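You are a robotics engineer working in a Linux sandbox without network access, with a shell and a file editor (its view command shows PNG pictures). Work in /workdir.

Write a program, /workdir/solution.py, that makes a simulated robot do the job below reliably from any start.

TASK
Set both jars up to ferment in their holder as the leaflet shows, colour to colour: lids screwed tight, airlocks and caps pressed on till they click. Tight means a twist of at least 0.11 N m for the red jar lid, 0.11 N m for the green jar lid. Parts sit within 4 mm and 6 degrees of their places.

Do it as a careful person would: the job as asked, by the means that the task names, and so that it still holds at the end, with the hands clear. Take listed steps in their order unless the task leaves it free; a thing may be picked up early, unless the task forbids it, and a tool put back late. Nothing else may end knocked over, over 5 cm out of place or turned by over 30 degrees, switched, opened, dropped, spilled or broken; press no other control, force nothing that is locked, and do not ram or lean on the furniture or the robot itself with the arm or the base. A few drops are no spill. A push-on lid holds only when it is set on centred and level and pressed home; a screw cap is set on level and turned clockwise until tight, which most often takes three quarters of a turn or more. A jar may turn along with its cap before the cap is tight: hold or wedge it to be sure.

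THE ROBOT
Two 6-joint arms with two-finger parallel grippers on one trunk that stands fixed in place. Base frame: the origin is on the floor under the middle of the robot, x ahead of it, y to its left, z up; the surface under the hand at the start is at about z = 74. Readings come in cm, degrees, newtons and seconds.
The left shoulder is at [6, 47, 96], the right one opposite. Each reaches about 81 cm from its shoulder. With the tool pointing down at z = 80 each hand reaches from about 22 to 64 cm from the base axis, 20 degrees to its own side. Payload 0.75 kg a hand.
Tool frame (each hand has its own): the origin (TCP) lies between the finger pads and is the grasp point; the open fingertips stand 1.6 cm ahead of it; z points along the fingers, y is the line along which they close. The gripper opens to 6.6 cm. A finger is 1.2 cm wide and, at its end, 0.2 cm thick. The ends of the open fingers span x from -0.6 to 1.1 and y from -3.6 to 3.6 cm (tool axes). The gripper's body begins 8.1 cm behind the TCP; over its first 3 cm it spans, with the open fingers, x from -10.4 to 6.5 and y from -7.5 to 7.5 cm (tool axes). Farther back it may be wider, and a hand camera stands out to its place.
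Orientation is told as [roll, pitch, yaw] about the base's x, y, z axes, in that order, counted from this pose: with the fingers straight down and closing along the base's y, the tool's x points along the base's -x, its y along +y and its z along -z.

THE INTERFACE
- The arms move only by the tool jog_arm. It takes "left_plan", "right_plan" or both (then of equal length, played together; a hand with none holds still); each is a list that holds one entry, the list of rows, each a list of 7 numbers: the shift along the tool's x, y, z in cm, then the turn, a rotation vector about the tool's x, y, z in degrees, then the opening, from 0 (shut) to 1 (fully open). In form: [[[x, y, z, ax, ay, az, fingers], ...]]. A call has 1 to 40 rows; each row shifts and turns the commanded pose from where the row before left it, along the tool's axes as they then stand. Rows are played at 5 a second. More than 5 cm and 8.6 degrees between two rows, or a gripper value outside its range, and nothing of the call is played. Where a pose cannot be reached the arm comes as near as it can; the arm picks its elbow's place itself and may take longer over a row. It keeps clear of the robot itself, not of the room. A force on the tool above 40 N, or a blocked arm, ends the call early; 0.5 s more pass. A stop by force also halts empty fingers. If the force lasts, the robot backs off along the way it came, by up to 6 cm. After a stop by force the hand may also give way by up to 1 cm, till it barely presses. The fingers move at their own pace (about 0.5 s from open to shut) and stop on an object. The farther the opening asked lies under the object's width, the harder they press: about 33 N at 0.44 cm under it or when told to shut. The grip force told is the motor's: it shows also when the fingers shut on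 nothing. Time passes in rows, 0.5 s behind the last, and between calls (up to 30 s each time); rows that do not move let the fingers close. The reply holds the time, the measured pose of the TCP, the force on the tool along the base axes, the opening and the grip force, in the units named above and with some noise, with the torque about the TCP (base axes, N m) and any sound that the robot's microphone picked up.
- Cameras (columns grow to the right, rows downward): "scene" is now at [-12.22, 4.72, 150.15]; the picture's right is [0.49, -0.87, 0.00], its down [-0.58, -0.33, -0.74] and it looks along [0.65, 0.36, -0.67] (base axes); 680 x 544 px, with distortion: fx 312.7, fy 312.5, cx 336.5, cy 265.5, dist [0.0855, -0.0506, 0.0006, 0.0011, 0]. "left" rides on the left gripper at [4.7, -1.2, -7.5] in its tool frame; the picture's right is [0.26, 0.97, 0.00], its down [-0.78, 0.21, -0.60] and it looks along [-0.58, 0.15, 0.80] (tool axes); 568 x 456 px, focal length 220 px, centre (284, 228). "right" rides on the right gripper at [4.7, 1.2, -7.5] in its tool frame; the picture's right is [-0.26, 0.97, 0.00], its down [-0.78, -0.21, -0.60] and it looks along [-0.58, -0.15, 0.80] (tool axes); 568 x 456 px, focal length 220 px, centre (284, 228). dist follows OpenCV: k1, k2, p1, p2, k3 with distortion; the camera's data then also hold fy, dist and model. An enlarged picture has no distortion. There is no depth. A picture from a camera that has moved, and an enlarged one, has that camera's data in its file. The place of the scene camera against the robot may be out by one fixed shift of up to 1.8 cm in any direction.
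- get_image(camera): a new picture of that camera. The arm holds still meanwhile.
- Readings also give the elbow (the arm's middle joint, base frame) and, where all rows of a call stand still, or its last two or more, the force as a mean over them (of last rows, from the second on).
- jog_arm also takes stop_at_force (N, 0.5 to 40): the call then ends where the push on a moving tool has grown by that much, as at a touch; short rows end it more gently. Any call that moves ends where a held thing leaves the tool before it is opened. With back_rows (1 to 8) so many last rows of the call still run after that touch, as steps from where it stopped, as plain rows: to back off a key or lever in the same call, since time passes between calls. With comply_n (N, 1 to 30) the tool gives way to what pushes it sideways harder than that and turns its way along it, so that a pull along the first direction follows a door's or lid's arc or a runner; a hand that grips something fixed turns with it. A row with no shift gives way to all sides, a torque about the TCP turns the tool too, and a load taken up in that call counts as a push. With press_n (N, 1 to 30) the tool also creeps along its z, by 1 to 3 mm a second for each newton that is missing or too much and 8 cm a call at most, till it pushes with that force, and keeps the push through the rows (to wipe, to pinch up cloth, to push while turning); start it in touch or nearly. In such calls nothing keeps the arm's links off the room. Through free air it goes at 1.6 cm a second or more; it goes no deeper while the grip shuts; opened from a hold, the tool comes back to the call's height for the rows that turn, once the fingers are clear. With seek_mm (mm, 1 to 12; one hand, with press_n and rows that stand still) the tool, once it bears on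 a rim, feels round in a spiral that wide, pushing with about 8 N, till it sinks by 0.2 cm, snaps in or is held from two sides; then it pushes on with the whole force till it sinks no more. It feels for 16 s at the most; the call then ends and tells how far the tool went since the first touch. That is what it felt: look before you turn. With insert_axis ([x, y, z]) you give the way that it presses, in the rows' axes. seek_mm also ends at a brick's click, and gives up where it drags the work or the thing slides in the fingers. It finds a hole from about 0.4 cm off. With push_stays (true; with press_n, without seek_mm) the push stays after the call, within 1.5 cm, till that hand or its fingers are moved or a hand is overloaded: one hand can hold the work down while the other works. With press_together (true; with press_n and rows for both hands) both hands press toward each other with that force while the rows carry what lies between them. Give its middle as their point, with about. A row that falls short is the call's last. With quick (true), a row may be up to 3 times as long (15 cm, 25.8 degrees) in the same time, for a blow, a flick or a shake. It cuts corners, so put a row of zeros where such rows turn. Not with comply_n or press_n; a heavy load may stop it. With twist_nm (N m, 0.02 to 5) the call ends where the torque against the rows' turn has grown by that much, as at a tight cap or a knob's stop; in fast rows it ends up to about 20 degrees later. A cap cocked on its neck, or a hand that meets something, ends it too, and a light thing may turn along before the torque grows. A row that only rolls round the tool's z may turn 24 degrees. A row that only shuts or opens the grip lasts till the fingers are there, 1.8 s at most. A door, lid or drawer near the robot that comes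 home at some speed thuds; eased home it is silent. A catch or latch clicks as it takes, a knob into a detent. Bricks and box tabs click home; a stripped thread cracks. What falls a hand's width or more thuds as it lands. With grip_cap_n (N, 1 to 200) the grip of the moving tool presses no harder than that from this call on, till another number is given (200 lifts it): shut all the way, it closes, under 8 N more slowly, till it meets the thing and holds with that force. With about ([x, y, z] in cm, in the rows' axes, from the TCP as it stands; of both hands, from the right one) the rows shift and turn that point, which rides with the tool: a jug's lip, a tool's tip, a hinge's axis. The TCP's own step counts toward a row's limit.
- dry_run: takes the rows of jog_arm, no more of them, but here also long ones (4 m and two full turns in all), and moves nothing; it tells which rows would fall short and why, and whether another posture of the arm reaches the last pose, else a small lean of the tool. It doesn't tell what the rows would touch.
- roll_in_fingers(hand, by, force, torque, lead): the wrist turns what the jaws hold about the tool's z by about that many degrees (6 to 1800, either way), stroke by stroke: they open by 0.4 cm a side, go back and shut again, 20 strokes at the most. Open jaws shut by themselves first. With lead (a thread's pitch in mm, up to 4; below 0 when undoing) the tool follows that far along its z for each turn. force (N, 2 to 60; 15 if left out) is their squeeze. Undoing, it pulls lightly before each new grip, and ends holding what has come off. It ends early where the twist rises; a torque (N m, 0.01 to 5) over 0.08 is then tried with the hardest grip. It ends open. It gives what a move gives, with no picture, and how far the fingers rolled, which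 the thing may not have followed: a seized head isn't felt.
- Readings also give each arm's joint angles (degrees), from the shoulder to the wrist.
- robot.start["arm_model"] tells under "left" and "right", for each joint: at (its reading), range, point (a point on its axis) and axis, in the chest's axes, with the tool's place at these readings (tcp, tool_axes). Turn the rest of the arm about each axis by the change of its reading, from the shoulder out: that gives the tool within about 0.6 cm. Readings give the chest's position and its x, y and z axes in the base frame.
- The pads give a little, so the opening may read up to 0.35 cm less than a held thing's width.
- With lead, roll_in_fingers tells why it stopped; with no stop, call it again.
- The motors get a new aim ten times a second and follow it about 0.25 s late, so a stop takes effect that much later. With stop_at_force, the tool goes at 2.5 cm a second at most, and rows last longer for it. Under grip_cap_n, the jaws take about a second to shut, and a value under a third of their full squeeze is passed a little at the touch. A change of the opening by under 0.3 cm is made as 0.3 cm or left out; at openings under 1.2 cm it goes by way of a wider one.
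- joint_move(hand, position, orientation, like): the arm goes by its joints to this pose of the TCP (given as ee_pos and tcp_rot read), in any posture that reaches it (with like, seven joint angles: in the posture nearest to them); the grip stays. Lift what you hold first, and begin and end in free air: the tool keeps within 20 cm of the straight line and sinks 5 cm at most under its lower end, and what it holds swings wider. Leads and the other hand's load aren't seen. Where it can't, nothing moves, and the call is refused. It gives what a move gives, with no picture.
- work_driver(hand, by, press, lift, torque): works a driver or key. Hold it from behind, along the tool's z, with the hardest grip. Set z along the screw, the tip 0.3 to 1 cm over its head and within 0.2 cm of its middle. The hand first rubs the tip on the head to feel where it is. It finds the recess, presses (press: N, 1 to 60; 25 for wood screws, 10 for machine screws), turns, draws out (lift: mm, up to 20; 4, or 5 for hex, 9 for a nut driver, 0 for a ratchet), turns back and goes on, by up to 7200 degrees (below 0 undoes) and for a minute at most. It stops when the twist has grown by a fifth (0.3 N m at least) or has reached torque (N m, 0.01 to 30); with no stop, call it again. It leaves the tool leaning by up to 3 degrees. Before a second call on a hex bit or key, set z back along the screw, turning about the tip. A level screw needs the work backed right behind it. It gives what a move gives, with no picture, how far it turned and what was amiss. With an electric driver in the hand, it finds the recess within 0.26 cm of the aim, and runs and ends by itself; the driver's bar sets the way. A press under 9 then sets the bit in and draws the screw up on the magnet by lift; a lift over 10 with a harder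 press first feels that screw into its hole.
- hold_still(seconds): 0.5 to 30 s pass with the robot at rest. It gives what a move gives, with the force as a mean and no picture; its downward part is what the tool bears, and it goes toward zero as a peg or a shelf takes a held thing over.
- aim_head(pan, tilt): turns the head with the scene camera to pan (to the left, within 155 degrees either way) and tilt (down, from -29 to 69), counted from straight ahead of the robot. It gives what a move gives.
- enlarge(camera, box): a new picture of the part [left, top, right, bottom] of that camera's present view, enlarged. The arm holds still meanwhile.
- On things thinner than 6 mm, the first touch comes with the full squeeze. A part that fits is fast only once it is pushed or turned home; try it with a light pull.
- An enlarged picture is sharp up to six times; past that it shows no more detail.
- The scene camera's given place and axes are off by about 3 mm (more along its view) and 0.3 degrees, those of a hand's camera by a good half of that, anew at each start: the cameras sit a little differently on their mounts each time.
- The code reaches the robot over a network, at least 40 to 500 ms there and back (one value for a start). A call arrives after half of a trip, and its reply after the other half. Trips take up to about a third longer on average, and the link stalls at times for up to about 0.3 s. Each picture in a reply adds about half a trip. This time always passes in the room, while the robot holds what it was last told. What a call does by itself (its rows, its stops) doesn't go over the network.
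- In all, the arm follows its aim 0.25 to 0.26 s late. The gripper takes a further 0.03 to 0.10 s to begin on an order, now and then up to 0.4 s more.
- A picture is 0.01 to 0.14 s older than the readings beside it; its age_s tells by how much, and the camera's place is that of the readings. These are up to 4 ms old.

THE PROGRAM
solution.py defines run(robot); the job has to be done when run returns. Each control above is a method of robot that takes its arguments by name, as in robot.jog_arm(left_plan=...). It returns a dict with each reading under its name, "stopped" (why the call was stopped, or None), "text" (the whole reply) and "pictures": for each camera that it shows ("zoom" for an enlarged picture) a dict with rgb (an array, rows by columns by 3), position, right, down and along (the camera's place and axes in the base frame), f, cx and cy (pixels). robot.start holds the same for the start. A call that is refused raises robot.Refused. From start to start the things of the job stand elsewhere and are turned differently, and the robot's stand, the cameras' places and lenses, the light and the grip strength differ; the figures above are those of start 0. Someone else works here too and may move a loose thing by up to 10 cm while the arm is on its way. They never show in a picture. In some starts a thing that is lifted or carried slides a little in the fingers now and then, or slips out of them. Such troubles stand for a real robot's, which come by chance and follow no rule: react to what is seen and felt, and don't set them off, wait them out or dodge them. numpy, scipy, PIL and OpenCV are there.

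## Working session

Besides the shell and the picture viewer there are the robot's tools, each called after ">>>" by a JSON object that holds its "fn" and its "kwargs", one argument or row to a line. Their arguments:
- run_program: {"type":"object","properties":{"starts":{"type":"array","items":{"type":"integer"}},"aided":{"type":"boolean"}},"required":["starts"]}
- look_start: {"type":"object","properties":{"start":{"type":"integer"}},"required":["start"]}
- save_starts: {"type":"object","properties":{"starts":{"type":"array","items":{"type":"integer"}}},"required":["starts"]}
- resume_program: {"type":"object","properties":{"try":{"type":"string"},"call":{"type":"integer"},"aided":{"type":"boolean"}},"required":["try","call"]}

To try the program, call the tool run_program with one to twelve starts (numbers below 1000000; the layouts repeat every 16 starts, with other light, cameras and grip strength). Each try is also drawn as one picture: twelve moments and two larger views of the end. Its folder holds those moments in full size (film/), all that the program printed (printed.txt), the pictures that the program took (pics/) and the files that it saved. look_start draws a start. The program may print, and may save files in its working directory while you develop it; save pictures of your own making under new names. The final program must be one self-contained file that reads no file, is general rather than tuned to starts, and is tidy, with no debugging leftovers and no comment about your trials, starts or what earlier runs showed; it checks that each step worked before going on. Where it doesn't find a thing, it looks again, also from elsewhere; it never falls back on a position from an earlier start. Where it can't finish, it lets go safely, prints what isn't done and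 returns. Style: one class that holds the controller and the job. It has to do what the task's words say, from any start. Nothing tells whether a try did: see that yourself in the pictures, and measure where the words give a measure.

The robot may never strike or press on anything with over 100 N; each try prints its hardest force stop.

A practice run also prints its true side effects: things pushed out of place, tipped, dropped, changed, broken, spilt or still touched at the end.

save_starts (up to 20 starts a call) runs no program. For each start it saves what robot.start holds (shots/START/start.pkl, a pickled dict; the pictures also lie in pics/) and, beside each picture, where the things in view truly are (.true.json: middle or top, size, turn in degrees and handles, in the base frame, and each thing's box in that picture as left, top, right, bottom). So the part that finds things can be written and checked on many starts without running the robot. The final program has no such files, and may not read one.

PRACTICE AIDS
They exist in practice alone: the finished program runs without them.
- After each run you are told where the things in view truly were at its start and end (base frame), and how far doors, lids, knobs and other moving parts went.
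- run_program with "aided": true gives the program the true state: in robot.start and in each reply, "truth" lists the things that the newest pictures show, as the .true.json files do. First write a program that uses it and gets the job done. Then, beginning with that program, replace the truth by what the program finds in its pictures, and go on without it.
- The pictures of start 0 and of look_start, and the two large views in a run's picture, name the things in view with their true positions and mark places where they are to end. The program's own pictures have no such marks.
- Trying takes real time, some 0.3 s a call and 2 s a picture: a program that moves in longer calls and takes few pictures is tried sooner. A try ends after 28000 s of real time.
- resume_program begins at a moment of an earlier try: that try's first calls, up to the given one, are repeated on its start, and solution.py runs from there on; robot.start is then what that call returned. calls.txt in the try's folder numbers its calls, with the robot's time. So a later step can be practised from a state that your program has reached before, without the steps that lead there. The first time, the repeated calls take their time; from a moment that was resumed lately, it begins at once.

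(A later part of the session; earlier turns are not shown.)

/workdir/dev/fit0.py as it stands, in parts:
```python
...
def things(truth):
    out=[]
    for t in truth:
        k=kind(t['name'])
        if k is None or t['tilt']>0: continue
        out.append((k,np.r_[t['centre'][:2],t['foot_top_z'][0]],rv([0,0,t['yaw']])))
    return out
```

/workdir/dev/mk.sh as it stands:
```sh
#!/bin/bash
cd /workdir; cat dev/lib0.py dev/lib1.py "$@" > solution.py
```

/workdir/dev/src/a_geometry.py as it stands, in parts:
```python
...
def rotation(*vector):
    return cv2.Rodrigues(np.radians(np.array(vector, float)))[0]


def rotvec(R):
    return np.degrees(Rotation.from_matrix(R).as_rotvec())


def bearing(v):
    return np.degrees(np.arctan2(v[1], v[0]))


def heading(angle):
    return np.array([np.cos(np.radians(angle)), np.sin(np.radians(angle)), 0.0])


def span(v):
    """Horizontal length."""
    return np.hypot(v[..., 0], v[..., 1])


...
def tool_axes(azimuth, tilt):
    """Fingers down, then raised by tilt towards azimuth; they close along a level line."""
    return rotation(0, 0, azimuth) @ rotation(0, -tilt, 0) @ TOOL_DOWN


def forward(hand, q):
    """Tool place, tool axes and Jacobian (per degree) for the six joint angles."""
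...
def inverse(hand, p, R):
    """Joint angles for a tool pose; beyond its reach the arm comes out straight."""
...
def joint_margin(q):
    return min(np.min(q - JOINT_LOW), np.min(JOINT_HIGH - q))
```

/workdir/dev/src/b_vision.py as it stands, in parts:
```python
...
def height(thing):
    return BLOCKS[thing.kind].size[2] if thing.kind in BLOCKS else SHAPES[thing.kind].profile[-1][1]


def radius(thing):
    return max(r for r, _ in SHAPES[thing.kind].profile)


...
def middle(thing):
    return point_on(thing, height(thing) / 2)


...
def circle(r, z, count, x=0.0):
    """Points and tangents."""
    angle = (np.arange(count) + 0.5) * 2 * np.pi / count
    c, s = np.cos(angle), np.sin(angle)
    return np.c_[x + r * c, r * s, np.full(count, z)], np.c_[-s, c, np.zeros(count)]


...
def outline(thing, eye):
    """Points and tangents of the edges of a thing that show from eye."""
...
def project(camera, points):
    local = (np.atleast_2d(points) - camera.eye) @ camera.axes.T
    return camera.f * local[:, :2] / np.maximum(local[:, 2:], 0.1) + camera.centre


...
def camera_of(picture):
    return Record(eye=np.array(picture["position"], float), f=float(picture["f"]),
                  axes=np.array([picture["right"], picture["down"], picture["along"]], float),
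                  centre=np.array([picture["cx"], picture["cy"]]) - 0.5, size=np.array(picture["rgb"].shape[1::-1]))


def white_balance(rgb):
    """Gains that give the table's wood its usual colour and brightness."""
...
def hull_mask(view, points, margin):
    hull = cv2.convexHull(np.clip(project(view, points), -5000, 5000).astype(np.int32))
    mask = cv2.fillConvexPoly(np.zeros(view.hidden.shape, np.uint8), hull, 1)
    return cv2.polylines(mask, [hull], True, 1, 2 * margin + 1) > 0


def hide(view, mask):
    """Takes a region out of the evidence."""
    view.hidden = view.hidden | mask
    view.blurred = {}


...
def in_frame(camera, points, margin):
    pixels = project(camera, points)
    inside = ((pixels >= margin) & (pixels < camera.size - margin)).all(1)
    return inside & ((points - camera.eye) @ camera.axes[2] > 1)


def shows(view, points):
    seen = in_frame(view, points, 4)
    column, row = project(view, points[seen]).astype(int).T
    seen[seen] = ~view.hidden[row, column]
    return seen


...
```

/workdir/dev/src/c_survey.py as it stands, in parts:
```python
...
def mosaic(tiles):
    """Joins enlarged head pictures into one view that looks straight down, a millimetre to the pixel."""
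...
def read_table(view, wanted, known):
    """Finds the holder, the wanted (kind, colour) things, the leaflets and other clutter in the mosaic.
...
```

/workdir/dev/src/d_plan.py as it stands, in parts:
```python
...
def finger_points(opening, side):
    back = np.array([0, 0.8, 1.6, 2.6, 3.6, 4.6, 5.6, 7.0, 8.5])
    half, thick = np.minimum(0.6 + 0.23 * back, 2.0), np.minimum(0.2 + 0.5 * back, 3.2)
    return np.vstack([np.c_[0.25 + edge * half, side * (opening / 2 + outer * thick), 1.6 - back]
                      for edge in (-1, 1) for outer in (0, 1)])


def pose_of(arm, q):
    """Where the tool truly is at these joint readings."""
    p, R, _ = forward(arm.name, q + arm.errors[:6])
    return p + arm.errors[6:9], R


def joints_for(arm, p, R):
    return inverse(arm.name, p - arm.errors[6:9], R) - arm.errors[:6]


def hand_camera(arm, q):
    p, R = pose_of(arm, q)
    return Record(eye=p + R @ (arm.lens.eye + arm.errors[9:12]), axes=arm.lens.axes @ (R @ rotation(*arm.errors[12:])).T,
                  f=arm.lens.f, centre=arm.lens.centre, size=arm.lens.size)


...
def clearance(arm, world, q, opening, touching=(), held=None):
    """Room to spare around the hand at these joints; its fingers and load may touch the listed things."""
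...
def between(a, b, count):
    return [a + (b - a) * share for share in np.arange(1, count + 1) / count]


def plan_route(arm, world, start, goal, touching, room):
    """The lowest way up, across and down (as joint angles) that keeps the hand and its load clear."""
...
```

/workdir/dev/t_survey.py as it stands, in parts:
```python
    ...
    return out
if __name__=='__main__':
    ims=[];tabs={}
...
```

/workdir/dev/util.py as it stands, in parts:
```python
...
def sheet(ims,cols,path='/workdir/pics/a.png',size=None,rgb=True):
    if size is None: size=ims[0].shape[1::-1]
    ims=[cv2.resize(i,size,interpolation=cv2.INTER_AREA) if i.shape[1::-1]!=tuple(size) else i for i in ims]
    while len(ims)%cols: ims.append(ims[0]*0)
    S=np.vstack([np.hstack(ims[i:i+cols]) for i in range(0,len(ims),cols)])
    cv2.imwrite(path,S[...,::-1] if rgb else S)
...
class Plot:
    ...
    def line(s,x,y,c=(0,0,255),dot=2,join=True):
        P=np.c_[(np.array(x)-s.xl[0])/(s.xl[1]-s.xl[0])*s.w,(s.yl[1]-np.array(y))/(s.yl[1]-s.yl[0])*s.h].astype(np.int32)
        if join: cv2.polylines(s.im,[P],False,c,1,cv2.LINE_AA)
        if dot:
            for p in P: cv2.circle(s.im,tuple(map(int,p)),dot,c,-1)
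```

```bash
cd /workdir && cat > dev/src/e_calib.py <<'EOF'
# ---------------------------------------------------------------- the arms' own errors

# N m for each degree that a joint is held off its command.
STIFFNESS = np.radians([43, 265, 227, 10.4, 37, 10.4])
# How far off the joints' zeros, the arm's stand, and the hand camera's place and aim are likely to be.
ERROR_SIZES = np.array([1, 1, 1, 3, 3, 3] + [1.0] * 3 + [0.18] * 3 + [0.2] * 3)


def lag(arm, q, way):
    """How far friction leaves the joints from their command when they last went this way (0: at rest)."""
    p, R, _ = forward(arm.name, q)
    wrist, hand = ((p - back * R[:, 2] - SHOULDER[arm.name]) @ heading(q[0]) for back in (HAND, 12))
    load = 0.083 * UPPER_ARM * np.cos(np.radians(ELBOW_RISE - q[1])) + 0.044 * wrist + 0.074 * hand
    rising = np.array([-0.14, 0.085 * load - 0.37, -0.1, -0.08, -0.1, -0.08]) + arm.bias[0]
    falling = np.array([0.14, 0.285 * load + 0.52, 0.78, 0.08, 0.2, 0.08]) + arm.bias[1]
    return (rising + falling) / 2 + way * (rising - falling) / 2


def yielding(arm, q, push):
    """How far the command has to lie beyond q for the tool to push down with this force."""
    return -push * np.degrees(forward(arm.name, q)[2][2]) / 100 / STIFFNESS


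def calibration_poses(arm, world, count):
    """Joint angles, as unlike each other as may be, from which the hand camera sees many things."""
    centres, poses = np.array([middle(thing) for thing in world.things]), []
    for centre in centres:
        for tilt, offset in ((5, 0), (10, -50), (10, 50), (28, -35), (28, 35), (42, 0), (42, -25), (42, 25)):
            R = tool_axes(bearing(centre - SHOULDER[arm.name]) + offset, tilt)
            q = joints_for(arm, centre * [1, 1, 0] + TABLE * UP - R @ [3, 0, 18 / np.cos(np.radians(tilt))], R)
            if joint_margin(q) > 6 and abs(q[3]) < 100 and clearance(arm, world, q, FULL_OPENING) > 4:
                camera = hand_camera(arm, q)
                local = (centres - camera.eye) @ R
                seen = in_frame(camera, centres, 30) & (local[:, 0] > -0.45 * local[:, 2]) & (local[:, 2] < 40)
                poses.append((seen.sum(), q))
    poses = [q for seen, q in sorted(poses, key=lambda pose: -pose[0])[:len(poses) * 2 // 3]]
    chosen = poses[:1]
    while len(chosen) < min(count, len(poses)):
        chosen.append(max(poses, key=lambda q: min(np.linalg.norm((q - c) * [2, 2, 2, 1, 1, 1]) for c in chosen)))
    return chosen[:1] + sorted(chosen[1:], key=lambda q: q[5])


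def solve_errors(arm):
    """The errors of the arm that explain best where its camera has seen points of the map."""
    def misfit(scaled):
        trial = Record(**{**vars(arm), "errors": scaled * ERROR_SIZES})
        return np.concatenate([(project(hand_camera(trial, q), points) - pixels).ravel() / np.sqrt(len(points))
                               for q, points, pixels in arm.sightings] + [scaled / 2])

    return least_squares(misfit, arm.errors / ERROR_SIZES, loss="soft_l1", max_nfev=12).x * ERROR_SIZES


def frame_round(camera, points):
    """The box of the picture, in its own proportions, that holds the points."""
    pixels = np.clip(project(camera, points), 0, camera.size)
    size = camera.size * np.clip((np.ptp(pixels, axis=0) / camera.size).max(), 1 / 6, 1)
    corner = np.clip((pixels.min(0) + pixels.max(0) - size) / 2, 0, camera.size - size)
    return [int(round(value)) for value in (*corner, *(corner + size))]


def surroundings(thing, margin):
    return np.vstack([circle(radius(thing) + margin, z, 12)[0] for z in (-margin, height(thing) + margin)]) @ thing.R.T + thing.p


def foot_at(arm, q):
    p, R = pose_of(arm, q)
    return p + R @ arm.held.p


def lowered(arm, q, level):
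    """The joints with the shoulder alone turned so far that the held part's foot is at this level."""
    q = q.copy()
    for _ in range(3):
        foot = foot_at(arm, q)
        q[1] += np.degrees((foot[2] - level) / span(foot - SHOULDER[arm.name]))
    return q


def nudged(arm, q, shift, free):
    """The joints with only the three free ones turned, so that the held part's foot shifts by this much."""
    steps = np.eye(6)[free]
    slopes = np.array([foot_at(arm, q + step) - foot_at(arm, q) for step in steps])
    return q + np.linalg.solve(slopes @ slopes.T + 1e-3 * np.eye(3), slopes @ shift) @ steps


EOF
cat > dev/src/f_job.py <<'EOF'
# ---------------------------------------------------------------- the controller and the job

JAR_WEIGHT = 3.3


class Fermenter:
    """Drives the arms through the leaflet's steps; a step that goes wrong raises RuntimeError and is tried anew."""

    def __init__(self, robot):
        self.robot, self.reading, self.clicked = robot, robot.start, False
        self.arms = {name: self.describe_arm(name) for name in SHOULDER}
        self.left = self.arms["left"]
        self.world, self.holder, self.loose = None, None, []
        self.stacks = {colour: [] for colour in FILLING}

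    def describe_arm(self, name):
        arm = Record(name=name, errors=np.zeros(15), sightings=[], gains=None, bias=np.zeros((2, 6)),
                     held=None, part=None, opening=FULL_OPENING)
        arm.aim = self.joints(arm)
        p, R, _ = forward(name, arm.aim)
        arm.lens = camera_of(self.reading["pictures"][name])
        arm.lens.eye, arm.lens.axes = (arm.lens.eye - p) @ R, arm.lens.axes @ R
        return arm

    # ---- moving

    def joints(self, arm):
        R = Rotation.from_euler("xyz", self.reading[arm.name + "_tcp_rot"], degrees=True).as_matrix() @ TOOL_DOWN
        return inverse(arm.name, np.array(self.reading[arm.name + "_ee_pos"]), R)

    def pose(self, arm):
        return pose_of(arm, self.joints(arm))

    def command(self, arm, aims):
        """Plays a row for each set of joint angles."""
        grip = 0.0 if arm.held else arm.opening / FULL_OPENING
        for first in range(0, len(aims), 40):
            rows = []
            for aim in aims[first:first + 40]:
                for q in between(arm.aim, aim, int(abs(aim - arm.aim).sum() / 8) + 1):
                    (p0, R0, _), (p1, R1, _) = forward(arm.name, arm.aim), forward(arm.name, q)
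                    rows.append([float(value) for value in (*(p1 - p0) @ R0, *rotvec(R0.T @ R1), grip)])
                    arm.aim = q
            while rows:
                self.reading = self.robot.jog_arm(**{arm.name + "_plan": [rows[:40]]})
                self.clicked |= "snap" in self.reading["text"] or "click" in self.reading["text"]
                rows = rows[40:]
                if self.reading["stopped"]:
                    arm.aim = self.joints(arm)
                    raise RuntimeError(f"the {arm.name} arm was stopped: {self.reading['stopped']}")

    def move(self, arm, path, push=0.0, learn=0.0):
        """Takes the joints along the path, allowing for their friction and for a downward push of the tool.

        With learn, that share of the error at the end goes into the model of the friction.
        """
        start = last = self.joints(arm)
        push -= JAR_WEIGHT * (arm.held is not None and arm.held.kind == "jar")
        way, aims = np.zeros(6), []
        for q in path:
            turning = abs(q - last) > 0.04
            way, last = np.where(turning, np.sign(q - last), way), np.where(turning, q, last)
            aims += [at - lag(arm, at, way) + yielding(arm, at, push) for at in ([q] if aims else [start, q])]
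        self.command(arm, aims + aims[-1:])
        reached = self.joints(arm)
        error = np.clip(reached - path[-1], -0.6, 0.6) * ((reached - start) * way > 0.3)
        arm.bias += learn * error * [way > 0, way < 0]

    def slide(self, arm, p, R, step=1.0, **options):
        """Moves the tool along a straight line."""
        p0, R0 = self.pose(arm)
        turn = rotvec(R @ R0.T)
        shares = between(0, 1, int(max(np.linalg.norm(p - p0) / step, np.linalg.norm(turn) / 4)) + 1)
        self.move(arm, [joints_for(arm, p0 + (p - p0) * s, rotation(*turn * s) @ R0) for s in shares], **options)

    def shift(self, arm, offset, **options):
        p, R = self.pose(arm)
        self.slide(arm, p + offset, R, **options)

    def swing_through(self, arm, corners):
        pace = 2.0 if arm.held else 3.0
        legs = [between(a, b, int(np.linalg.norm((b - a) * [1, 1, 1, 0.4, 0.5, 0.4]) / pace) + 1)
                for a, b in zip(corners, corners[1:])]
        self.move(arm, sum(legs, []), learn=0.4)

    def travel(self, arm, goal, touching=()):
        room = 1.5 if len(arm.sightings) > 2 else 3.5
        self.swing_through(arm, plan_route(arm, self.world, self.joints(arm), goal, touching, room))

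    def park(self, arm):
        start, place = self.joints(arm), PARKED[arm.name]
        goal = inverse(arm.name, place, tool_axes(bearing(place - SHOULDER[arm.name]), 25 * (arm.held is not None)))
        if abs(goal - start).max() < 3:
            return
        if self.world:
            self.travel(arm, goal)
        else:
            self.swing_through(arm, [start, start - [0, 6, 0, 0, 0, 0], goal])

    def set_fingers(self, arm, opening):
        arm.held, arm.opening = None, opening
        self.command(arm, [arm.aim])

    # ---- seeing

    def survey(self):
        """Maps the table with the head camera, the arms being out of its way."""
        for arm in self.arms.values():
            self.park(arm)
        self.reading = self.robot.aim_head(pan=15, tilt=50)
        camera = camera_of(self.robot.get_image(camera="scene")["pictures"]["scene"])
        corners = project(camera, np.array([(x, y, TABLE) for x in (19, 50, 82) for y in (-32, 15, 64)] + [(78, 60, 87)]))
        low, high, tile = np.maximum(corners.min(0) - 8, 0), np.minimum(corners.max(0) + 8, camera.size), np.array([200, 160])
        columns, rows = (np.linspace(a, b - size, int(np.ceil((b - a - 20) / (size - 20)))).astype(int).tolist()
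                         for a, b, size in zip(low, high, tile))
        tiles = [self.robot.enlarge(camera="scene", box=[x, y, x + 200, y + 160])["pictures"]["zoom"]
                 for x in columns for y in rows]
        wanted = [(kind, own_colour(kind, colour)) for colour, stack in self.stacks.items() for kind in list(PARTS)[len(stack):]]
        table = read_table(mosaic(tiles), wanted, lambda holder: [])
        if table.holder is None:
            raise RuntimeError("the holder is not to be seen")
        self.holder = table.holder
        self.world = Record(things=[table.holder] + table.things, leaflets=table.leaflets, clutter=table.clutter)
        self.world.ground = [middle(thing) for thing in self.world.things]
        self.loose = [thing for thing in table.things if thing.kind in PARTS]

    def look(self, arm, points=None):
        """A view from the hand camera, enlarged round the points, with the fingers taken out."""
        box = [0, 0, *map(int, arm.lens.size)] if points is None else frame_round(hand_camera(arm, self.joints(arm)), points)
        picture = self.robot.enlarge(camera=arm.name, box=box)["pictures"]["zoom"]
        told = camera_of(picture)
        R = Rotation.from_matrix(told.axes.T @ arm.lens.axes).as_matrix()
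        q = inverse(arm.name, told.eye - R @ arm.lens.eye, R)
        camera = Record(**{**vars(hand_camera(arm, q)), "f": told.f, "centre": told.centre, "size": told.size, "q": q})
        view = make_view(camera, picture["rgb"], white_balance(picture["rgb"]) if arm.gains is None else arm.gains)
        p, R = pose_of(arm, q)
        fingers = [hull_mask(view, finger_points(self.reading[arm.name + "_opening"], side) @ R.T + p, int(view.f / 40))
                   for side in (-1, 1)]
        grey = np.ptp(view.image, axis=2) < 14 + 0.12 * view.image.max(2)
        dark = cv2.morphologyEx(((view.image.max(2) < 85) & grey).astype(np.uint8), cv2.MORPH_OPEN, np.ones((3, 3)))
        hide(view, cv2.dilate(dark * (fingers[0] | fingers[1]), np.ones((7, 7))) > 0)
        return view

    def calibrate(self, arm):
        """Learns how far the arm truly is from its readings, by looking at the mapped things from all sides."""
        gains = []
        for q in calibration_poses(arm, self.world, 8):
            self.travel(arm, q)
            view = self.look(arm)
            gains.append(white_balance(view.rgb))
            near = [thing for thing in self.world.things
                    if np.linalg.norm(thing.p - view.eye) < 45 and in_frame(view, middle(thing)[None], 0)[0]]
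            doubt = 1 / (1 + len(arm.sightings)) ** 0.7
            result = fit(view, near, doubt * np.array([1.5, 1.5, 1.5, 4, 4, 4]), view.eye, tries=int(9000 * doubt))
            if result.quality > 0.5:
                points, seen = (np.vstack([outline(thing, eye)[0][::6] for thing in near])
                                for eye in (view.eye, view.eye))
                seen = (points - view.eye) @ result.turn.T + view.eye + result.shift
                arm.sightings.append((view.q, points[shows(view, seen)], project(view, seen[shows(view, seen)])))
                arm.errors = solve_errors(arm)
        arm.gains = np.median(gains, axis=0)
        if len(arm.sightings) < 4:
            arm.errors, arm.sightings = np.zeros(15), []
            raise RuntimeError(f"the {arm.name} hand's camera does not see what the head saw")

    def run(self):
        self.survey()
        self.calibrate(self.left)
        self.park(self.left)
        self.calibrate(self.arms["right"])
        self.park(self.arms["right"])


def own_colour(kind, colour):
    return None if kind in ("weight", "float") else colour


def run(robot):
    Fermenter(robot).run()
EOF
cat > dev/debug.py <<'EOF'


# ---- development only
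import pickle, time, traceback, base64, zlib
np.set_printoptions(precision=2, suppress=True, linewidth=200)
LOG = []
STATE = None


class Spy:
    def __init__(s, robot, n=0):
        s.r, s.start, s.Refused, s.n, s.pic, s.truth = robot, robot.start, robot.Refused, n, None, robot.start.get('truth')
        s.t = robot.start.get('time_s', 0)

    def __getattr__(s, name):
        def call(**k):
            s.n += 1
            r = getattr(s.r, name)(**k)
            s.t = r.get('time_s', s.t)
            if r.get('pictures'): s.pic = f"{s.n:03d}_{list(r['pictures'])[0]}"
            if r.get('truth'): s.truth = r['truth']
            odd = [x for x in r['text'].split('\n') if x.strip() and not x.startswith(('time', 'left', 'right', 'chest', 'head ', 'truth'))]
            if name in ('jog_arm', 'hold_still', 'joint_move') and odd: print(f'   [{s.n}]', odd)
            LOG.append(dict(type='call', n=s.n, name=name, args=k, reply={a: b for a, b in r.items() if a not in ('pictures', 'text')}, odd=odd))
            return r
        return call


def snap(t): return Record(**{k: np.copy(v) if isinstance(v, np.ndarray) else v for k, v in vars(t).items()})


_fit = fit
def fit(view, things, spread, pivot, yaw=0.0, tries=1200):
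    r = _fit(view, things, spread, pivot, yaw, tries)
    if hasattr(view, 'q'):
        LOG.append(dict(type='fit', n=SPY.n, pic=SPY.pic, cam={k: getattr(view, k) for k in ('eye', 'axes', 'f', 'centre', 'size', 'q')}, gains=view.gains,
                        hidden=np.packbits(view.hidden), things=[snap(t) for t in things], spread=spread, pivot=pivot, yaw=yaw, tries=tries,
                        out=[snap(t) for t in r.things], quality=r.quality, truth=SPY.truth))
        print(f"   [{SPY.n}] fit {things[0].kind}x{len(things)} q{r.quality:.2f} shift {r.shift} turn {rotvec(r.turn).round(1)}")
    return r


_make_view = make_view
def make_view(camera, rgb, gains):
    v = _make_view(camera, rgb, gains); v.gains = gains
    return v


def note(*a): print(f'   [{SPY.n}]', *a)


def traced(name):
    inner = getattr(Fermenter, name)
    def outer(self, *a, **k):
        if name == 'install':
            LOG.append(dict(type='state', n=SPY.n, step=a, state=pickle.dumps({x: y for x, y in vars(self).items() if x not in ('robot', 'reading')})))
        print(f"[{SPY.n}] t{SPY.t:.0f} cpu{time.process_time():.0f} {name}", *[x if isinstance(x, str) else getattr(x, 'name', getattr(x, 'kind', '')) for x in a])
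        try:
            return inner(self, *a, **k)
        finally:
            if name == 'calibrate': print('   errors', a[0].errors, 'gains', a[0].gains, 'bias', a[0].bias.ravel())
    setattr(Fermenter, name, outer)


for _n in ('survey', 'calibrate', 'install', 'pick', 'ferry', 'line_up', 'confirm', 'recover', 'screw', 'press_home', 'put_down'):
    if hasattr(Fermenter, _n): traced(_n)


def run(robot):
    global SPY
    SPY = Spy(robot, STATE[0] if STATE else 0)
    try:
        if STATE:
            job = Fermenter.__new__(Fermenter); vars(job).update(pickle.loads(zlib.decompress(base64.b64decode(STATE[1])))); job.robot = SPY
            job.reading = robot.start if 'left_ee_pos' in robot.start else robot.hold_still(seconds=0.5)
            SPY.n += 'left_ee_pos' not in robot.start
        else:
            job = Fermenter(SPY)
        job.run()
        LOG.append(dict(type='end', arms=job.arms, world=job.world))
    except Exception:
        traceback.print_exc(file=__import__('sys').stdout)
    finally:
        pickle.dump(LOG, open('log.pkl', 'wb'))
EOF
cat > dev/build.py <<'EOF'
# usage: build.py final | build.py [RUN CALL] [-x extra.py]
import sys,glob,pickle,base64,zlib,re
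src=''.join(open(f).read() for f in sorted(glob.glob('/workdir/dev/src/*.py')))
a=sys.argv[1:]
if a[:1]==['final']:
    src=re.sub(r'\n *note\(.*\)(?=\n)','',src)
else:
    src+=open('/workdir/dev/debug.py').read()
    if '-x' in a: src+=open(a[a.index('-x')+1]).read(); a=a[:a.index('-x')]
    if a:
        L=pickle.load(open(f'/workdir/runs/{a[0]}/log.pkl','rb')); S=[d for d in L if d['type']=='state']
        print([(d['n'],)+d['step'] for d in S])
        d=[d for d in S if d['n']==int(a[1])][0]
        src+=f"\nSTATE=({d['n']},{base64.b64encode(zlib.compress(d['state']))!r})\n"
open('/workdir/solution.py','w').write(src); compile(src,'solution.py','exec')
EOF
cat > dev/fits.py <<'EOF'
# usage: fits.py RUN 'filter on d,i' cols  -> overlays of logged fits
import sys,pickle,glob; sys.path.insert(0,'/workdir/dev')
from util import sheet
exec(''.join(open(f).read() for f in sorted(glob.glob('/workdir/dev/src/*.py'))))
np.set_printoptions(precision=2,suppress=True,linewidth=200)
def load(run): return pickle.load(open(f'/workdir/runs/{run}/log.pkl','rb'))
def view_of(run,d):
    rgb=cv2.imread(f"/workdir/runs/{run}/pics/{d['pic']}.png")[...,::-1].copy()
    v=make_view(Record(**d['cam']),rgb,d['gains']); hide(v,np.unpackbits(d['hidden'])[:rgb.shape[0]*rgb.shape[1]].reshape(rgb.shape[:2])>0); return v
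def overlay(v,things,im=None,col=(0,255,255),scale=1):
    if im is None:
        im=v.rgb.copy(); im[v.hidden]=im[v.hidden]*.6+[0,0,60]
        if scale>1: im=cv2.resize(im,None,fx=scale,fy=scale,interpolation=cv2.INTER_CUBIC)
    for t in things:
        for u in project(v,outline(t,v.eye)[0]):
            if abs(u).max()<5000: cv2.circle(im,tuple(int(round(x*16)) for x in (u+.5)*scale-.5),14,col,-1,cv2.LINE_AA,4)
    return im
def label(im,s):
    im=im[::-1,::-1].copy(); cv2.putText(im,s,(5,22),0,.7,(0,0,0),4); cv2.putText(im,s,(5,22),0,.7,(255,255,0),2); return im
def show(ims,c):
    w=min(ims[0].shape[1],1700//c); sheet(ims,c,size=(w,w*456//568))
if __name__=='__main__':
    run=sys.argv[1]; P={}
    for i,d in enumerate(x for x in load(run) if x['type']=='fit'):
        n=d['n']; k=d['things'][0].kind
        if eval(sys.argv[2]): P.setdefault(d['pic'],[]).append(d)
    ims=[]
    for pic,D in P.items():
        v=view_of(run,D[0]); im=None
        for d,col in zip(D,[(0,255,255),(255,0,255),(255,255,0),(0,0,255)]*3): im=overlay(v,d['out'],im,col)
        ims.append(label(im,f"{D[0]['n']} "+' '.join(f"{d['things'][0].kind}{d['quality']:.2f}" for d in D)))
    show(ims,int(sys.argv[3]) if len(sys.argv)>3 else 4)
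EOF
python dev/build.py
```

```text
(no output)
```

>>> {"fn": "run_program", "kwargs": {
  "starts": [0,5,9,12],
  "aided": true
}}

```text
start 0: the program ran to its end; ended at 240 s after 62 calls; force stops 0; side effects: none; picture: runs/021_start0/film.png
truly, at the start (base frame, cm): jar holder middle [44.5, 27.3, 75.5], turned -4.0 degrees; beet jar middle [51.8, 39.1, 79.7], turned -13.0 degrees; glass weight middle [32.9, 43.2, 75.4], turned 143.0 degrees; airlock float middle [38.7, 13.2, 75.6], turned 77.0 degrees; bean jar middle [56.4, 54.3, 79.7], turned 40.0 degrees; glass weight middle [40.5, 46.8, 75.4], turned 112.0 degrees; airlock float middle [49.3, 4.3, 75.6], turned -167.0 degrees; red jar lid middle [51.3, 11.2, 75.4], turned -27.0 degrees; red airlock middle [42.4, -5.7, 75.6], turned -78.0 degrees; red airlock cap middle [28.0, 31.7, 74.6], turned 139.0 degrees; green jar lid middle [46.5, 55.3, 75.4], turned 165.0 degrees; green airlock middle [26.2, 18.7, 75.6], turned 67.0 degrees; green airlock cap middle [30.4, 5.5, 74.6], turned 119.0 degrees; drying block middle [40.1, 2.3, 75.0], turned -71.0 degrees; square slider middle [41.0, 66.5, 75.5], turned -96.0 degrees; hub nut middle [31.5, 68.0, 74.8], turned 0.0 degrees
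truly, at the end (base frame, cm): jar holder middle [44.5, 27.3, 75.5], turned -4.0 degrees; beet jar middle [51.8, 39.1, 79.7], turned -13.0 degrees; glass weight middle [32.9, 43.2, 75.4], turned 143.0 degrees; airlock float middle [38.7, 13.2, 75.6], turned 77.0 degrees; bean jar middle [56.4, 54.3, 79.7], turned 40.0 degrees; glass weight middle [40.5, 46.8, 75.4], turned 112.0 degrees; airlock float middle [49.3, 4.3, 75.6], turned -167.0 degrees; red jar lid middle [51.3, 11.2, 75.4], turned -27.0 degrees; red airlock middle [42.4, -5.7, 75.6], turned -78.0 degrees; red airlock cap middle [28.0, 31.7, 74.6], turned 139.0 degrees; green jar lid middle [46.5, 55.3, 75.4], turned 165.0 degrees; green airlock middle [26.2, 18.7, 75.6], turned 67.0 degrees; green airlock cap middle [30.4, 5.5, 74.6], turned 119.0 degrees; leaflet middle [71.0, 26.3, 87.3], turned -98.0 degrees; spinner lid middle [53.0, 70.0, 75.2], turned -65.0 degrees; square slider middle [41.0, 66.5, 75.5], turned -96.0 degrees
[0] t0 cpu1 survey
[11] t15 cpu6 calibrate left
   [15] fit holderx7 q0.77 shift [ 0.59 -0.12 -0.07] turn [-0.4  0.2 -0.7]
   [19] fit holderx6 q0.84 shift [ 0.43 -0.17  0.13] turn [ 0.1 -0.  -0.7]
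   [22] fit holderx8 q0.84 shift [0.17 0.02 0.11] turn [ 0.3  0.1 -0. ]
   [25] fit holderx4 q0.75 shift [ 0.13 -0.17  0.06] turn [0.3 0.2 0.1]
   [29] fit lidx4 q0.84 shift [ 0.04 -0.07  0.08] turn [ 0.  -0.1 -0.2]
   [32] fit lidx4 q0.77 shift [ 0.06 -0.1   0.04] turn [ 0.3  0.2 -0.1]
   [35] fit lidx5 q0.92 shift [-0.    0.04 -0.05] turn [-0.2  0.  -0.1]
   [38] fit jarx1 q0.79 shift [ 0.    0.18 -0.29] turn [-0.1 -0.7  0.1]
   errors [ 0.35  0.19  0.14  0.01  0.39  0.31 -1.04  0.06  0.3  -0.12  0.02  0.11 -0.01 -0.01 -0.  ] gains [1.12 1.19 1.2 ] bias [-0.27  0.48  0.31 -0.56 -0.04 -0.24 -0.34 -0.6  -0.48 -0.24 -0.12  0.33]
[40] t136 cpu9 calibrate right
   [43] fit holderx7 q0.89 shift [ 2.46 -0.72 -0.75] turn [-0.8  3.1 -5.2]
   [45] fit airlockx4 q0.88 shift [ 0.25 -0.28 -0.03] turn [0.3 0.3 0.2]
   [48] fit lidx4 q0.93 shift [ 0.12 -0.03  0.03] turn [ 0.5 -0.2  0.2]
   [50] fit holderx4 q0.95 shift [-0.08  0.14 -0.11] turn [-0.1 -0.1  0.1]
   [53] fit lidx4 q0.90 shift [-0.2   0.16 -0.08] turn [-0.5 -0.1 -0.3]
   [56] fit holderx4 q0.86 shift [-0.17 -0.21 -0.13] turn [ 0.3 -0.3  0.1]
   [58] fit lidx6 q0.91 shift [-0.12 -0.09 -0.05] turn [ 0.1 -0.1 -0.2]
   [60] fit airlockx4 q0.87 shift [-0.04 -0.1  -0.18] turn [ 0.4 -0.2  0. ]
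   errors [ 1.3  -0.17 -0.46  3.24 -2.1   1.54 -2.13  0.12 -0.15  0.02 -0.15 -0.12  0.08  0.08  0.01] gains [1.14 1.14 1.12] bias [ 0.11 -0.74 -0.14  0.31 -0.17  0.32 -0.11 -0.84 -0.27 -0.06  0.24 -0.27]

start 5: the program ran to its end; ended at 207 s after 56 calls; force stops 0; side effects: none; picture: runs/021_start5/film.png
truly, at the start (base frame, cm): jar holder middle [35.3, 17.0, 75.5], turned -7.0 degrees; beet jar middle [53.3, 27.2, 79.7], turned 179.0 degrees; glass weight middle [52.4, 13.9, 75.4], turned 3.0 degrees; airlock float middle [51.8, 8.3, 75.6], turned -146.0 degrees; bean jar middle [53.1, 45.5, 79.7], turned -140.0 degrees; glass weight middle [42.8, 29.2, 75.4], turned 43.0 degrees; airlock float middle [56.6, 2.4, 75.6], turned -66.0 degrees; red jar lid middle [33.6, 30.7, 75.4], turned 143.0 degrees; red airlock middle [40.8, -12.2, 75.6], turned -74.0 degrees; red airlock cap middle [33.3, 0.0, 74.6], turned -44.0 degrees; green jar lid middle [33.6, 45.6, 75.4], turned 73.0 degrees; green airlock middle [57.5, -6.5, 75.6], turned -102.0 degrees; green airlock cap middle [34.6, -12.2, 74.6], turned -85.0 degrees; drying block middle [53.0, -7.5, 75.0], turned -90.0 degrees; leaflet middle [73.0, 12.7, 87.3], turned -86.0 degrees; square slider middle [41.0, 56.5, 75.5], turned -96.0 degrees
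truly, at the end (base frame, cm): jar holder middle [35.3, 17.0, 75.5], turned -7.0 degrees; beet jar middle [53.3, 27.2, 79.7], turned 179.0 degrees; glass weight middle [52.4, 13.9, 75.4], turned 3.0 degrees; airlock float middle [51.8, 8.3, 75.6], turned -146.0 degrees; bean jar middle [53.1, 45.5, 79.7], turned -140.0 degrees; glass weight middle [42.8, 29.2, 75.4], turned 43.0 degrees; airlock float middle [56.6, 2.4, 75.6], turned -66.0 degrees; red jar lid middle [33.6, 30.7, 75.4], turned 143.0 degrees; red airlock middle [40.8, -12.2, 75.6], turned -74.0 degrees; red airlock cap middle [33.3, 0.0, 74.6], turned -44.0 degrees; green jar lid middle [33.6, 45.6, 75.4], turned 73.0 degrees; green airlock middle [57.5, -6.5, 75.6], turned -102.0 degrees; green airlock cap middle [34.6, -12.2, 74.6], turned -85.0 degrees; hub nut middle [31.5, 58.0, 74.8], turned 0.0 degrees; lock peg middle [31.5, 66.0, 76.1], turned -90.0 degrees; square slider middle [41.0, 56.5, 75.5], turned -96.0 degrees
[0] t0 cpu0 survey
[10] t14 cpu6 calibrate left
   [14] fit airlockx6 q0.91 shift [ 2.07  0.14 -0.42] turn [-0.4  0.8  4. ]
   [18] fit holderx4 q0.82 shift [ 0.78 -0.17 -0.12] turn [-0.9  0.3 -1.2]
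   [20] fit holderx5 q0.80 shift [ 0.45  0.29 -0.01] turn [-0.4  0.5 -0.6]
   [22] fit airlockx6 q0.88 shift [-0.02 -0.09 -0.25] turn [-0.3  0.1 -0.1]
   [24] fit airlockx4 q0.87 shift [-0.25 -0.11 -0.02] turn [ 0.2 -0.1  0.4]
   [26] fit jarx7 q0.89 shift [ 0.31 -0.13  0.09] turn [ 0.1  0.5 -0.2]
   [28] fit holderx8 q0.80 shift [0.04 0.06 0.05] turn [-0.1  0.2 -0.1]
   [31] fit holderx4 q0.86 shift [ 0.01  0.03 -0.04] turn [-0.1 -0.   0. ]
   errors [ 0.02 -0.1   0.4   0.01 -2.17 -3.28 -1.87 -0.36  0.4   0.2   0.07 -0.18 -0.04  0.08  0.  ] gains [0.98 1.   1.08] bias [-0.14 -0.45 -0.12  0.48  0.37  0.33 -0.34 -0.21 -0.72 -0.43  0.04 -0.15]
[34] t130 cpu9 calibrate right
   [38] fit holderx9 q0.91 shift [1.3  0.11 0.03] turn [ 0.1 -1.3 -0.6]
   [41] fit holderx4 q0.88 shift [ 0.65 -0.32 -0.11] turn [0.4 0.  0.2]
   [43] fit holderx7 q0.92 shift [-0.05 -0.14 -0.08] turn [0.2 0.  0.2]
   [45] fit holderx6 q0.93 shift [ 0.06 -0.02 -0.13] turn [0. 0. 0.]
   [48] fit jarx4 q0.84 shift [-0.09  0.18 -0.08] turn [-0.1 -0.3 -0.1]
   [50] fit airlockx5 q0.86 shift [ 0.1   0.15 -0.21] turn [ 0.3  0.2 -0. ]
   [52] fit airlockx4 q0.86 shift [-0.   -0.07 -0.11] turn [ 0.2 -0.1 -0.1]
   [54] fit airlockx5 q0.82 shift [ 0.13  0.05 -0.19] turn [ 0.2 -0.1  0. ]
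   errors [-0.41  0.25 -0.27 -1.33 -0.15  0.95 -1.57 -0.31  0.07 -0.02  0.06  0.09 -0.06  0.02 -0.01] gains [0.97 0.96 0.99] bias [ 0.06 -0.31 -0.26  0.01  0.39  0.34 -0.26 -0.76 -0.56 -0.05  0.36 -0.1 ]

start 9: the program ran to its end; ended at 207 s after 53 calls; force stops 0; side effects: none; picture: runs/021_start9/film.png
truly, at the start (base frame, cm): jar holder middle [58.4, 13.6, 75.5], turned -1.0 degrees; beet jar middle [42.0, 22.9, 79.7], turned 91.0 degrees; glass weight middle [43.4, -3.7, 75.4], turned 10.0 degrees; airlock float middle [55.7, -23.3, 75.6], turned -86.0 degrees; bean jar middle [60.2, 36.1, 79.7], turned 138.0 degrees; glass weight middle [49.9, 32.5, 75.4], turned -154.0 degrees; airlock float middle [39.4, -14.1, 75.6], turned 87.0 degrees; red jar lid middle [56.0, 24.2, 75.4], turned -103.0 degrees; red airlock middle [64.0, -3.1, 75.6], turned -24.0 degrees; red airlock cap middle [49.0, -10.5, 74.6], turned 43.0 degrees; green jar lid middle [39.7, 34.5, 75.4], turned 151.0 degrees; green airlock middle [49.8, -22.7, 75.6], turned 76.0 degrees; green airlock cap middle [40.8, -25.4, 74.6], turned 159.0 degrees; drying block middle [63.0, -17.5, 75.0], turned -90.0 degrees
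truly, at the end (base frame, cm): jar holder middle [58.4, 13.6, 75.5], turned -1.0 degrees; beet jar middle [42.0, 22.9, 79.7], turned 91.0 degrees; glass weight middle [43.4, -3.7, 75.4], turned 10.0 degrees; airlock float middle [55.7, -23.3, 75.6], turned -86.0 degrees; bean jar middle [60.2, 36.1, 79.7], turned 138.0 degrees; glass weight middle [49.9, 32.5, 75.4], turned -154.0 degrees; airlock float middle [39.4, -14.1, 75.6], turned 87.0 degrees; red jar lid middle [56.0, 24.2, 75.4], turned -103.0 degrees; red airlock middle [64.0, -3.1, 75.6], turned -24.0 degrees; red airlock cap middle [49.0, -10.5, 74.6], turned 43.0 degrees; green jar lid middle [39.7, 34.5, 75.4], turned 151.0 degrees; green airlock middle [49.8, -22.7, 75.6], turned 76.0 degrees; green airlock cap middle [40.8, -25.4, 74.6], turned 159.0 degrees; lock peg middle [41.5, 56.0, 76.1], turned -90.0 degrees; hub nut middle [41.5, 48.0, 74.8], turned 0.0 degrees; pop lid middle [42.0, 67.5, 75.5], turned 0.0 degrees
[0] t0 cpu0 survey
[10] t15 cpu5 calibrate left
   [13] fit holderx9 q0.86 shift [-0.18 -0.45 -0.11] turn [0.3 2.7 2.4]
   [17] fit jarx3 q0.75 shift [ 0.07 -0.19 -1.35] turn [-1.9 -1.2 -1. ]
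   [19] fit jarx3 q0.75 shift [-0.19  0.09  0.09] turn [0.2 0.3 0.2]
   [21] fit holderx5 q0.90 shift [0.31 0.12 0.1 ] turn [-0.2  0.1 -0.5]
   [23] fit airlockx4 q0.84 shift [-0.11  0.07  0.08] turn [ 0.1 -0.3  0.2]
   [25] fit airlockx5 q0.85 shift [ 0.06  0.33 -0.06] turn [-0.3 -0.  -0.2]
   [28] fit holderx5 q0.81 shift [ 0.11 -0.16  0.01] turn [ 0.   0.2 -0.3]
   [31] fit jarx3 q0.75 shift [0.01 0.09 0.15] turn [-0.5 -0.  -0.1]
   errors [-0.55  0.28  0.28 -2.01 -2.74 -0.61 -0.02  1.25  0.36 -0.24 -0.    0.02 -0.12 -0.08  0.01] gains [0.9  0.93 0.95] bias [ 0.35 -0.75 -0.04  0.72  0.1  -0.25 -0.11 -0.39 -0.3   0.25  0.04 -0.48]
[33] t129 cpu9 calibrate right
   [36] fit airlockx6 q0.90 shift [-1.76 -1.35 -0.15] turn [ 2.3  1.6 -0.7]
   [38] fit airlockx6 q0.91 shift [-0.24 -0.31 -0.08] turn [0.6 0.1 0.4]
   [41] fit holderx9 q0.88 shift [ 0.01 -0.13 -0.14] turn [ 0.1 -0.2  0.1]
   [43] fit holderx5 q0.84 shift [ 0.03 -0.11  0.01] turn [-0.1 -0.1 -0.1]
   [45] fit holderx7 q0.86 shift [ 0.12 -0.01  0.09] turn [0.2 0.3 0.1]
   [47] fit airlockx7 q0.83 shift [-0.07 -0.    0.03] turn [-0.1  0.   0. ]
   [49] fit airlockx4 q0.87 shift [ 0.07 -0.07  0.08] turn [0.1 0.2 0. ]
   [51] fit airlockx5 q0.92 shift [-0.02 -0.02 -0.16] turn [ 0.2 -0.2 -0.2]
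   errors [ 0.67  0.24 -0.29  1.71  1.68  0.55  1.5   1.41  0.06 -0.1  -0.07  0.09  0.05  0.01  0.  ] gains [0.84 0.88 0.91] bias [ 0.03 -0.64 -0.05  0.02 -0.11  0.42 -0.07 -0.53 -0.15 -0.43  0.03  0.12]

start 12: the program ran to its end; ended at 246 s after 57 calls; force stops 0; side effects: none; picture: runs/021_start12/film.png
truly, at the start (base frame, cm): jar holder middle [45.2, 9.3, 75.5], turned -75.0 degrees; beet jar middle [44.5, 30.5, 79.7], turned 102.0 degrees; glass weight middle [36.7, 42.1, 75.4], turned 115.0 degrees; airlock float middle [30.3, -16.0, 75.6], turned -61.0 degrees; bean jar middle [53.8, 26.7, 79.7], turned -104.0 degrees; glass weight middle [33.9, 31.3, 75.4], turned -9.0 degrees; airlock float middle [34.8, -12.5, 75.6], turned 142.0 degrees; red jar lid middle [31.8, 4.9, 75.4], turned -27.0 degrees; red airlock middle [35.7, -6.2, 75.6], turned 12.0 degrees; red airlock cap middle [63.7, -17.6, 74.6], turned 83.0 degrees; green jar lid middle [31.3, 14.9, 75.4], turned 143.0 degrees; green airlock middle [41.4, -18.8, 75.6], turned -58.0 degrees; green airlock cap middle [56.7, 2.3, 74.6], turned -95.0 degrees; drying block middle [53.0, -12.5, 75.0], turned -90.0 degrees; leaflet middle [72.2, 16.4, 87.3], turned -86.0 degrees
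truly, at the end (base frame, cm): jar holder middle [45.2, 9.3, 75.5], turned -75.0 degrees; beet jar middle [44.5, 30.5, 79.7], turned 102.0 degrees; glass weight middle [36.7, 42.1, 75.4], turned 115.0 degrees; airlock float middle [30.3, -16.0, 75.6], turned -61.0 degrees; bean jar middle [53.8, 26.7, 79.7], turned -104.0 degrees; glass weight middle [33.9, 31.3, 75.4], turned -9.0 degrees; airlock float middle [34.8, -12.5, 75.6], turned 142.0 degrees; red jar lid middle [31.8, 4.9, 75.4], turned -27.0 degrees; red airlock middle [35.7, -6.2, 75.6], turned 12.0 degrees; red airlock cap middle [63.7, -17.6, 74.6], turned 83.0 degrees; green jar lid middle [31.3, 14.9, 75.4], turned 143.0 degrees; green airlock middle [41.4, -18.8, 75.6], turned -58.0 degrees; green airlock cap middle [56.7, 2.3, 74.6], turned -95.0 degrees; lock peg middle [31.5, 61.0, 76.1], turned -90.0 degrees; hub nut middle [31.5, 53.0, 74.8], turned 0.0 degrees; square slider middle [41.0, 51.5, 75.5], turned -96.0 degrees
[0] t0 cpu0 survey
[10] t15 cpu6 calibrate left
   [14] fit holderx7 q0.87 shift [-0.64  1.22 -0.13] turn [ 1.4  0.2 -0.1]
   [18] fit jarx3 q0.84 shift [0.39 0.24 0.27] turn [ 1.3 -1.1 -0.3]
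   [20] fit jarx3 q0.74 shift [-0.31  0.06  0.18] turn [ 0.4 -0.4  0.4]
   [22] fit holderx5 q0.88 shift [ 0.24  0.19 -0.18] turn [-0.6  0.  -0.5]
   [24] fit airlockx6 q0.82 shift [ 0.21  0.37 -0.12] turn [-0.1  0.3 -0.5]
   [27] fit airlockx5 q0.84 shift [ 0.15  0.15 -0.07] turn [-0.4  0.1 -0. ]
   [29] fit airlockx3 q0.76 shift [-0.02 -0.33 -0.05] turn [-0.1  0.1  0.5]
   [31] fit jarx3 q0.78 shift [ 0.24 -0.06 -0.18] turn [0.1 0.5 0. ]
   errors [-0.79  0.43  0.23 -2.27 -0.78  3.54  0.71 -0.57  0.25 -0.3   0.09  0.08 -0.14 -0.13 -0.02] gains [1.25 1.35 1.44] bias [ 0.21 -0.84  0.05  0.57 -0.11  0.02  0.1  -0.47  0.13 -0.28  0.3  -0.4 ]
[33] t139 cpu9 calibrate right
   [36] fit holderx6 q0.87 shift [-0.86  0.91 -0.18] turn [-1.8 -2.8  4.1]
   [38] fit lidx5 q0.87 shift [-0.05  0.19 -0.1 ] turn [-0.1 -0.2 -0.2]
   [41] fit holderx8 q0.87 shift [-0.1  -0.16 -0.19] turn [-0.2 -0.4 -0.2]
   [43] fit holderx6 q0.90 shift [-0.05  0.07  0.09] turn [0.  0.1 0. ]
   [47] fit airlockx4 q0.89 shift [-0.02  0.24 -0.01] turn [-0.2 -0.  -0.3]
   [50] fit holderx5 q0.82 shift [-0.2  -0.25 -0.04] turn [ 0.3 -0.3 -0. ]
   [52] fit holderx8 q0.84 shift [-0.06  0.09  0.09] turn [-0.2  0.  -0. ]
   [55] fit airlockx5 q0.81 shift [-0.08  0.26 -0.01] turn [-0.3 -0.  -0.3]
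   errors [-0.71  0.11 -0.34 -2.25  0.46 -2.63  0.77 -0.86  0.11  0.12 -0.11 -0.11 -0.01  0.05  0.02] gains [1.09 1.17 1.21] bias [ 0.08 -0.5  -0.27  0.36  0.32  0.08 -0.16 -0.47 -0.49 -0.02  0.15  0.04]
```

```bash
cd /workdir && python dev/fits.py 021_start9 'i<8' 4
```

```text
[ WARN:0@0.343] global loadsave.cpp:275 findDecoder imread_('/workdir/runs/021_start9/pics/013_zoom.png'): can't open/read file: check file path/integrity
Traceback (most recent call last):
  File "/workdir/dev/fits.py", line 29, in <module>
    v=view_of(run,D[0]); im=None
  File "/workdir/dev/fits.py", line 8, in view_of
    rgb=cv2.imread(f"/workdir/runs/{run}/pics/{d['pic']}.png")[...,::-1].copy()
        ~~~~~~~~~~~~~~~~~~~~~~~~~~~~~~~~~~~~~~~~~~~~~~~~~~~~~~^^^^^^^^^^
TypeError: 'NoneType' object is not subscriptable
```

View /workdir/pics/a.png

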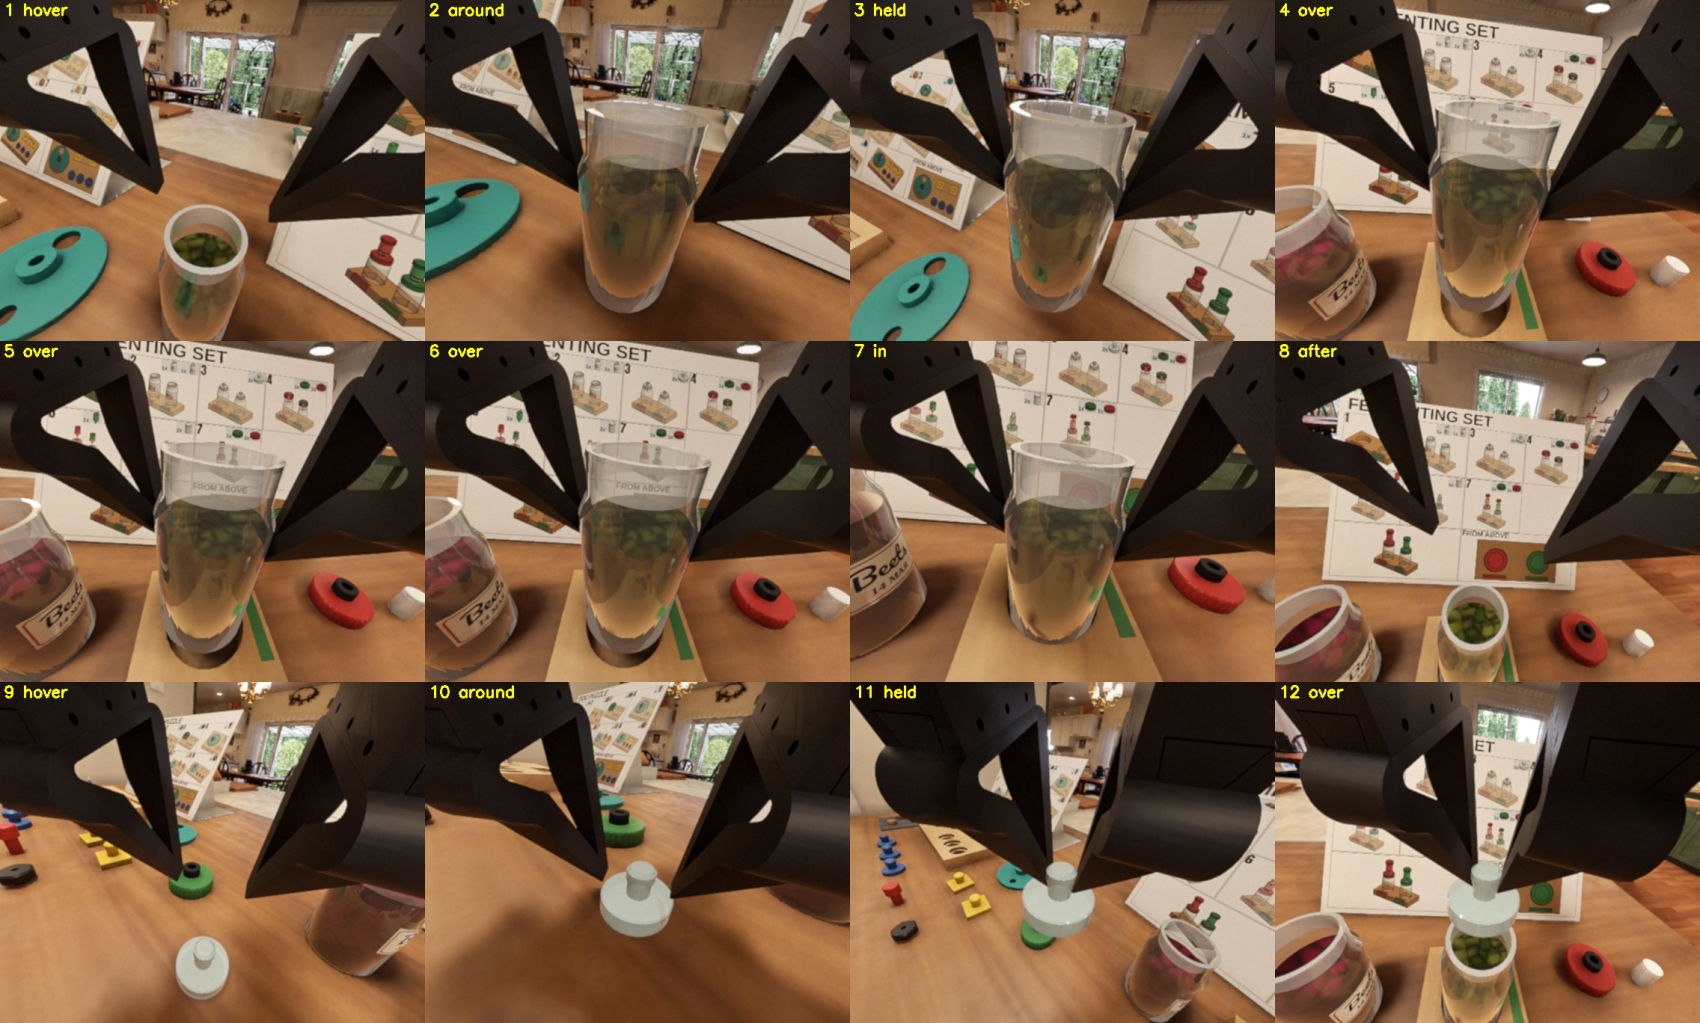

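```bash
cd /workdir && ls runs/021_start9/pics | grep png | tr '\n' ' '; head -24 runs/021_start9/calls.txt | tr '\n' ';'
```

```text
000_left.png 000_right.png 000_scene.png 006_scene.png 007_zoom.png 008_zoom.png 009_zoom.png 010_zoom.png 011_zoom.png 012_zoom.png 017_zoom.png 024_zoom.png 027_zoom.png 030_zoom.png 033_zoom.png 036_zoom.png 040_zoom.png 044_zoom.png 052_zoom.png 055_zoom.png 059_zoom.png 062_zoom.png 064_zoom.png 067_zoom.png 069_zoom.png 072_zoom.png 1 8.5 s jog_arm;2 13.8 s jog_arm;3 15.0 s aim_head;4 15.2 s get_image;5 15.4 s enlarge;6 15.7 s enlarge;7 15.9 s enlarge;8 16.2 s enlarge;9 16.4 s enlarge;10 16.7 s enlarge;11 30.4 s jog_arm;12 38.2 s jog_arm;13 38.4 s enlarge;14 47.9 s jog_arm;15 56.2 s jog_arm;16 62.4 s jog_arm;17 62.6 s enlarge;18 67.9 s jog_arm;19 68.1 s enlarge;20 73.3 s jog_arm;21 73.5 s enlarge;22 81.3 s jog_arm;23 81.5 s enlarge;24 89.8 s jog_arm;
```

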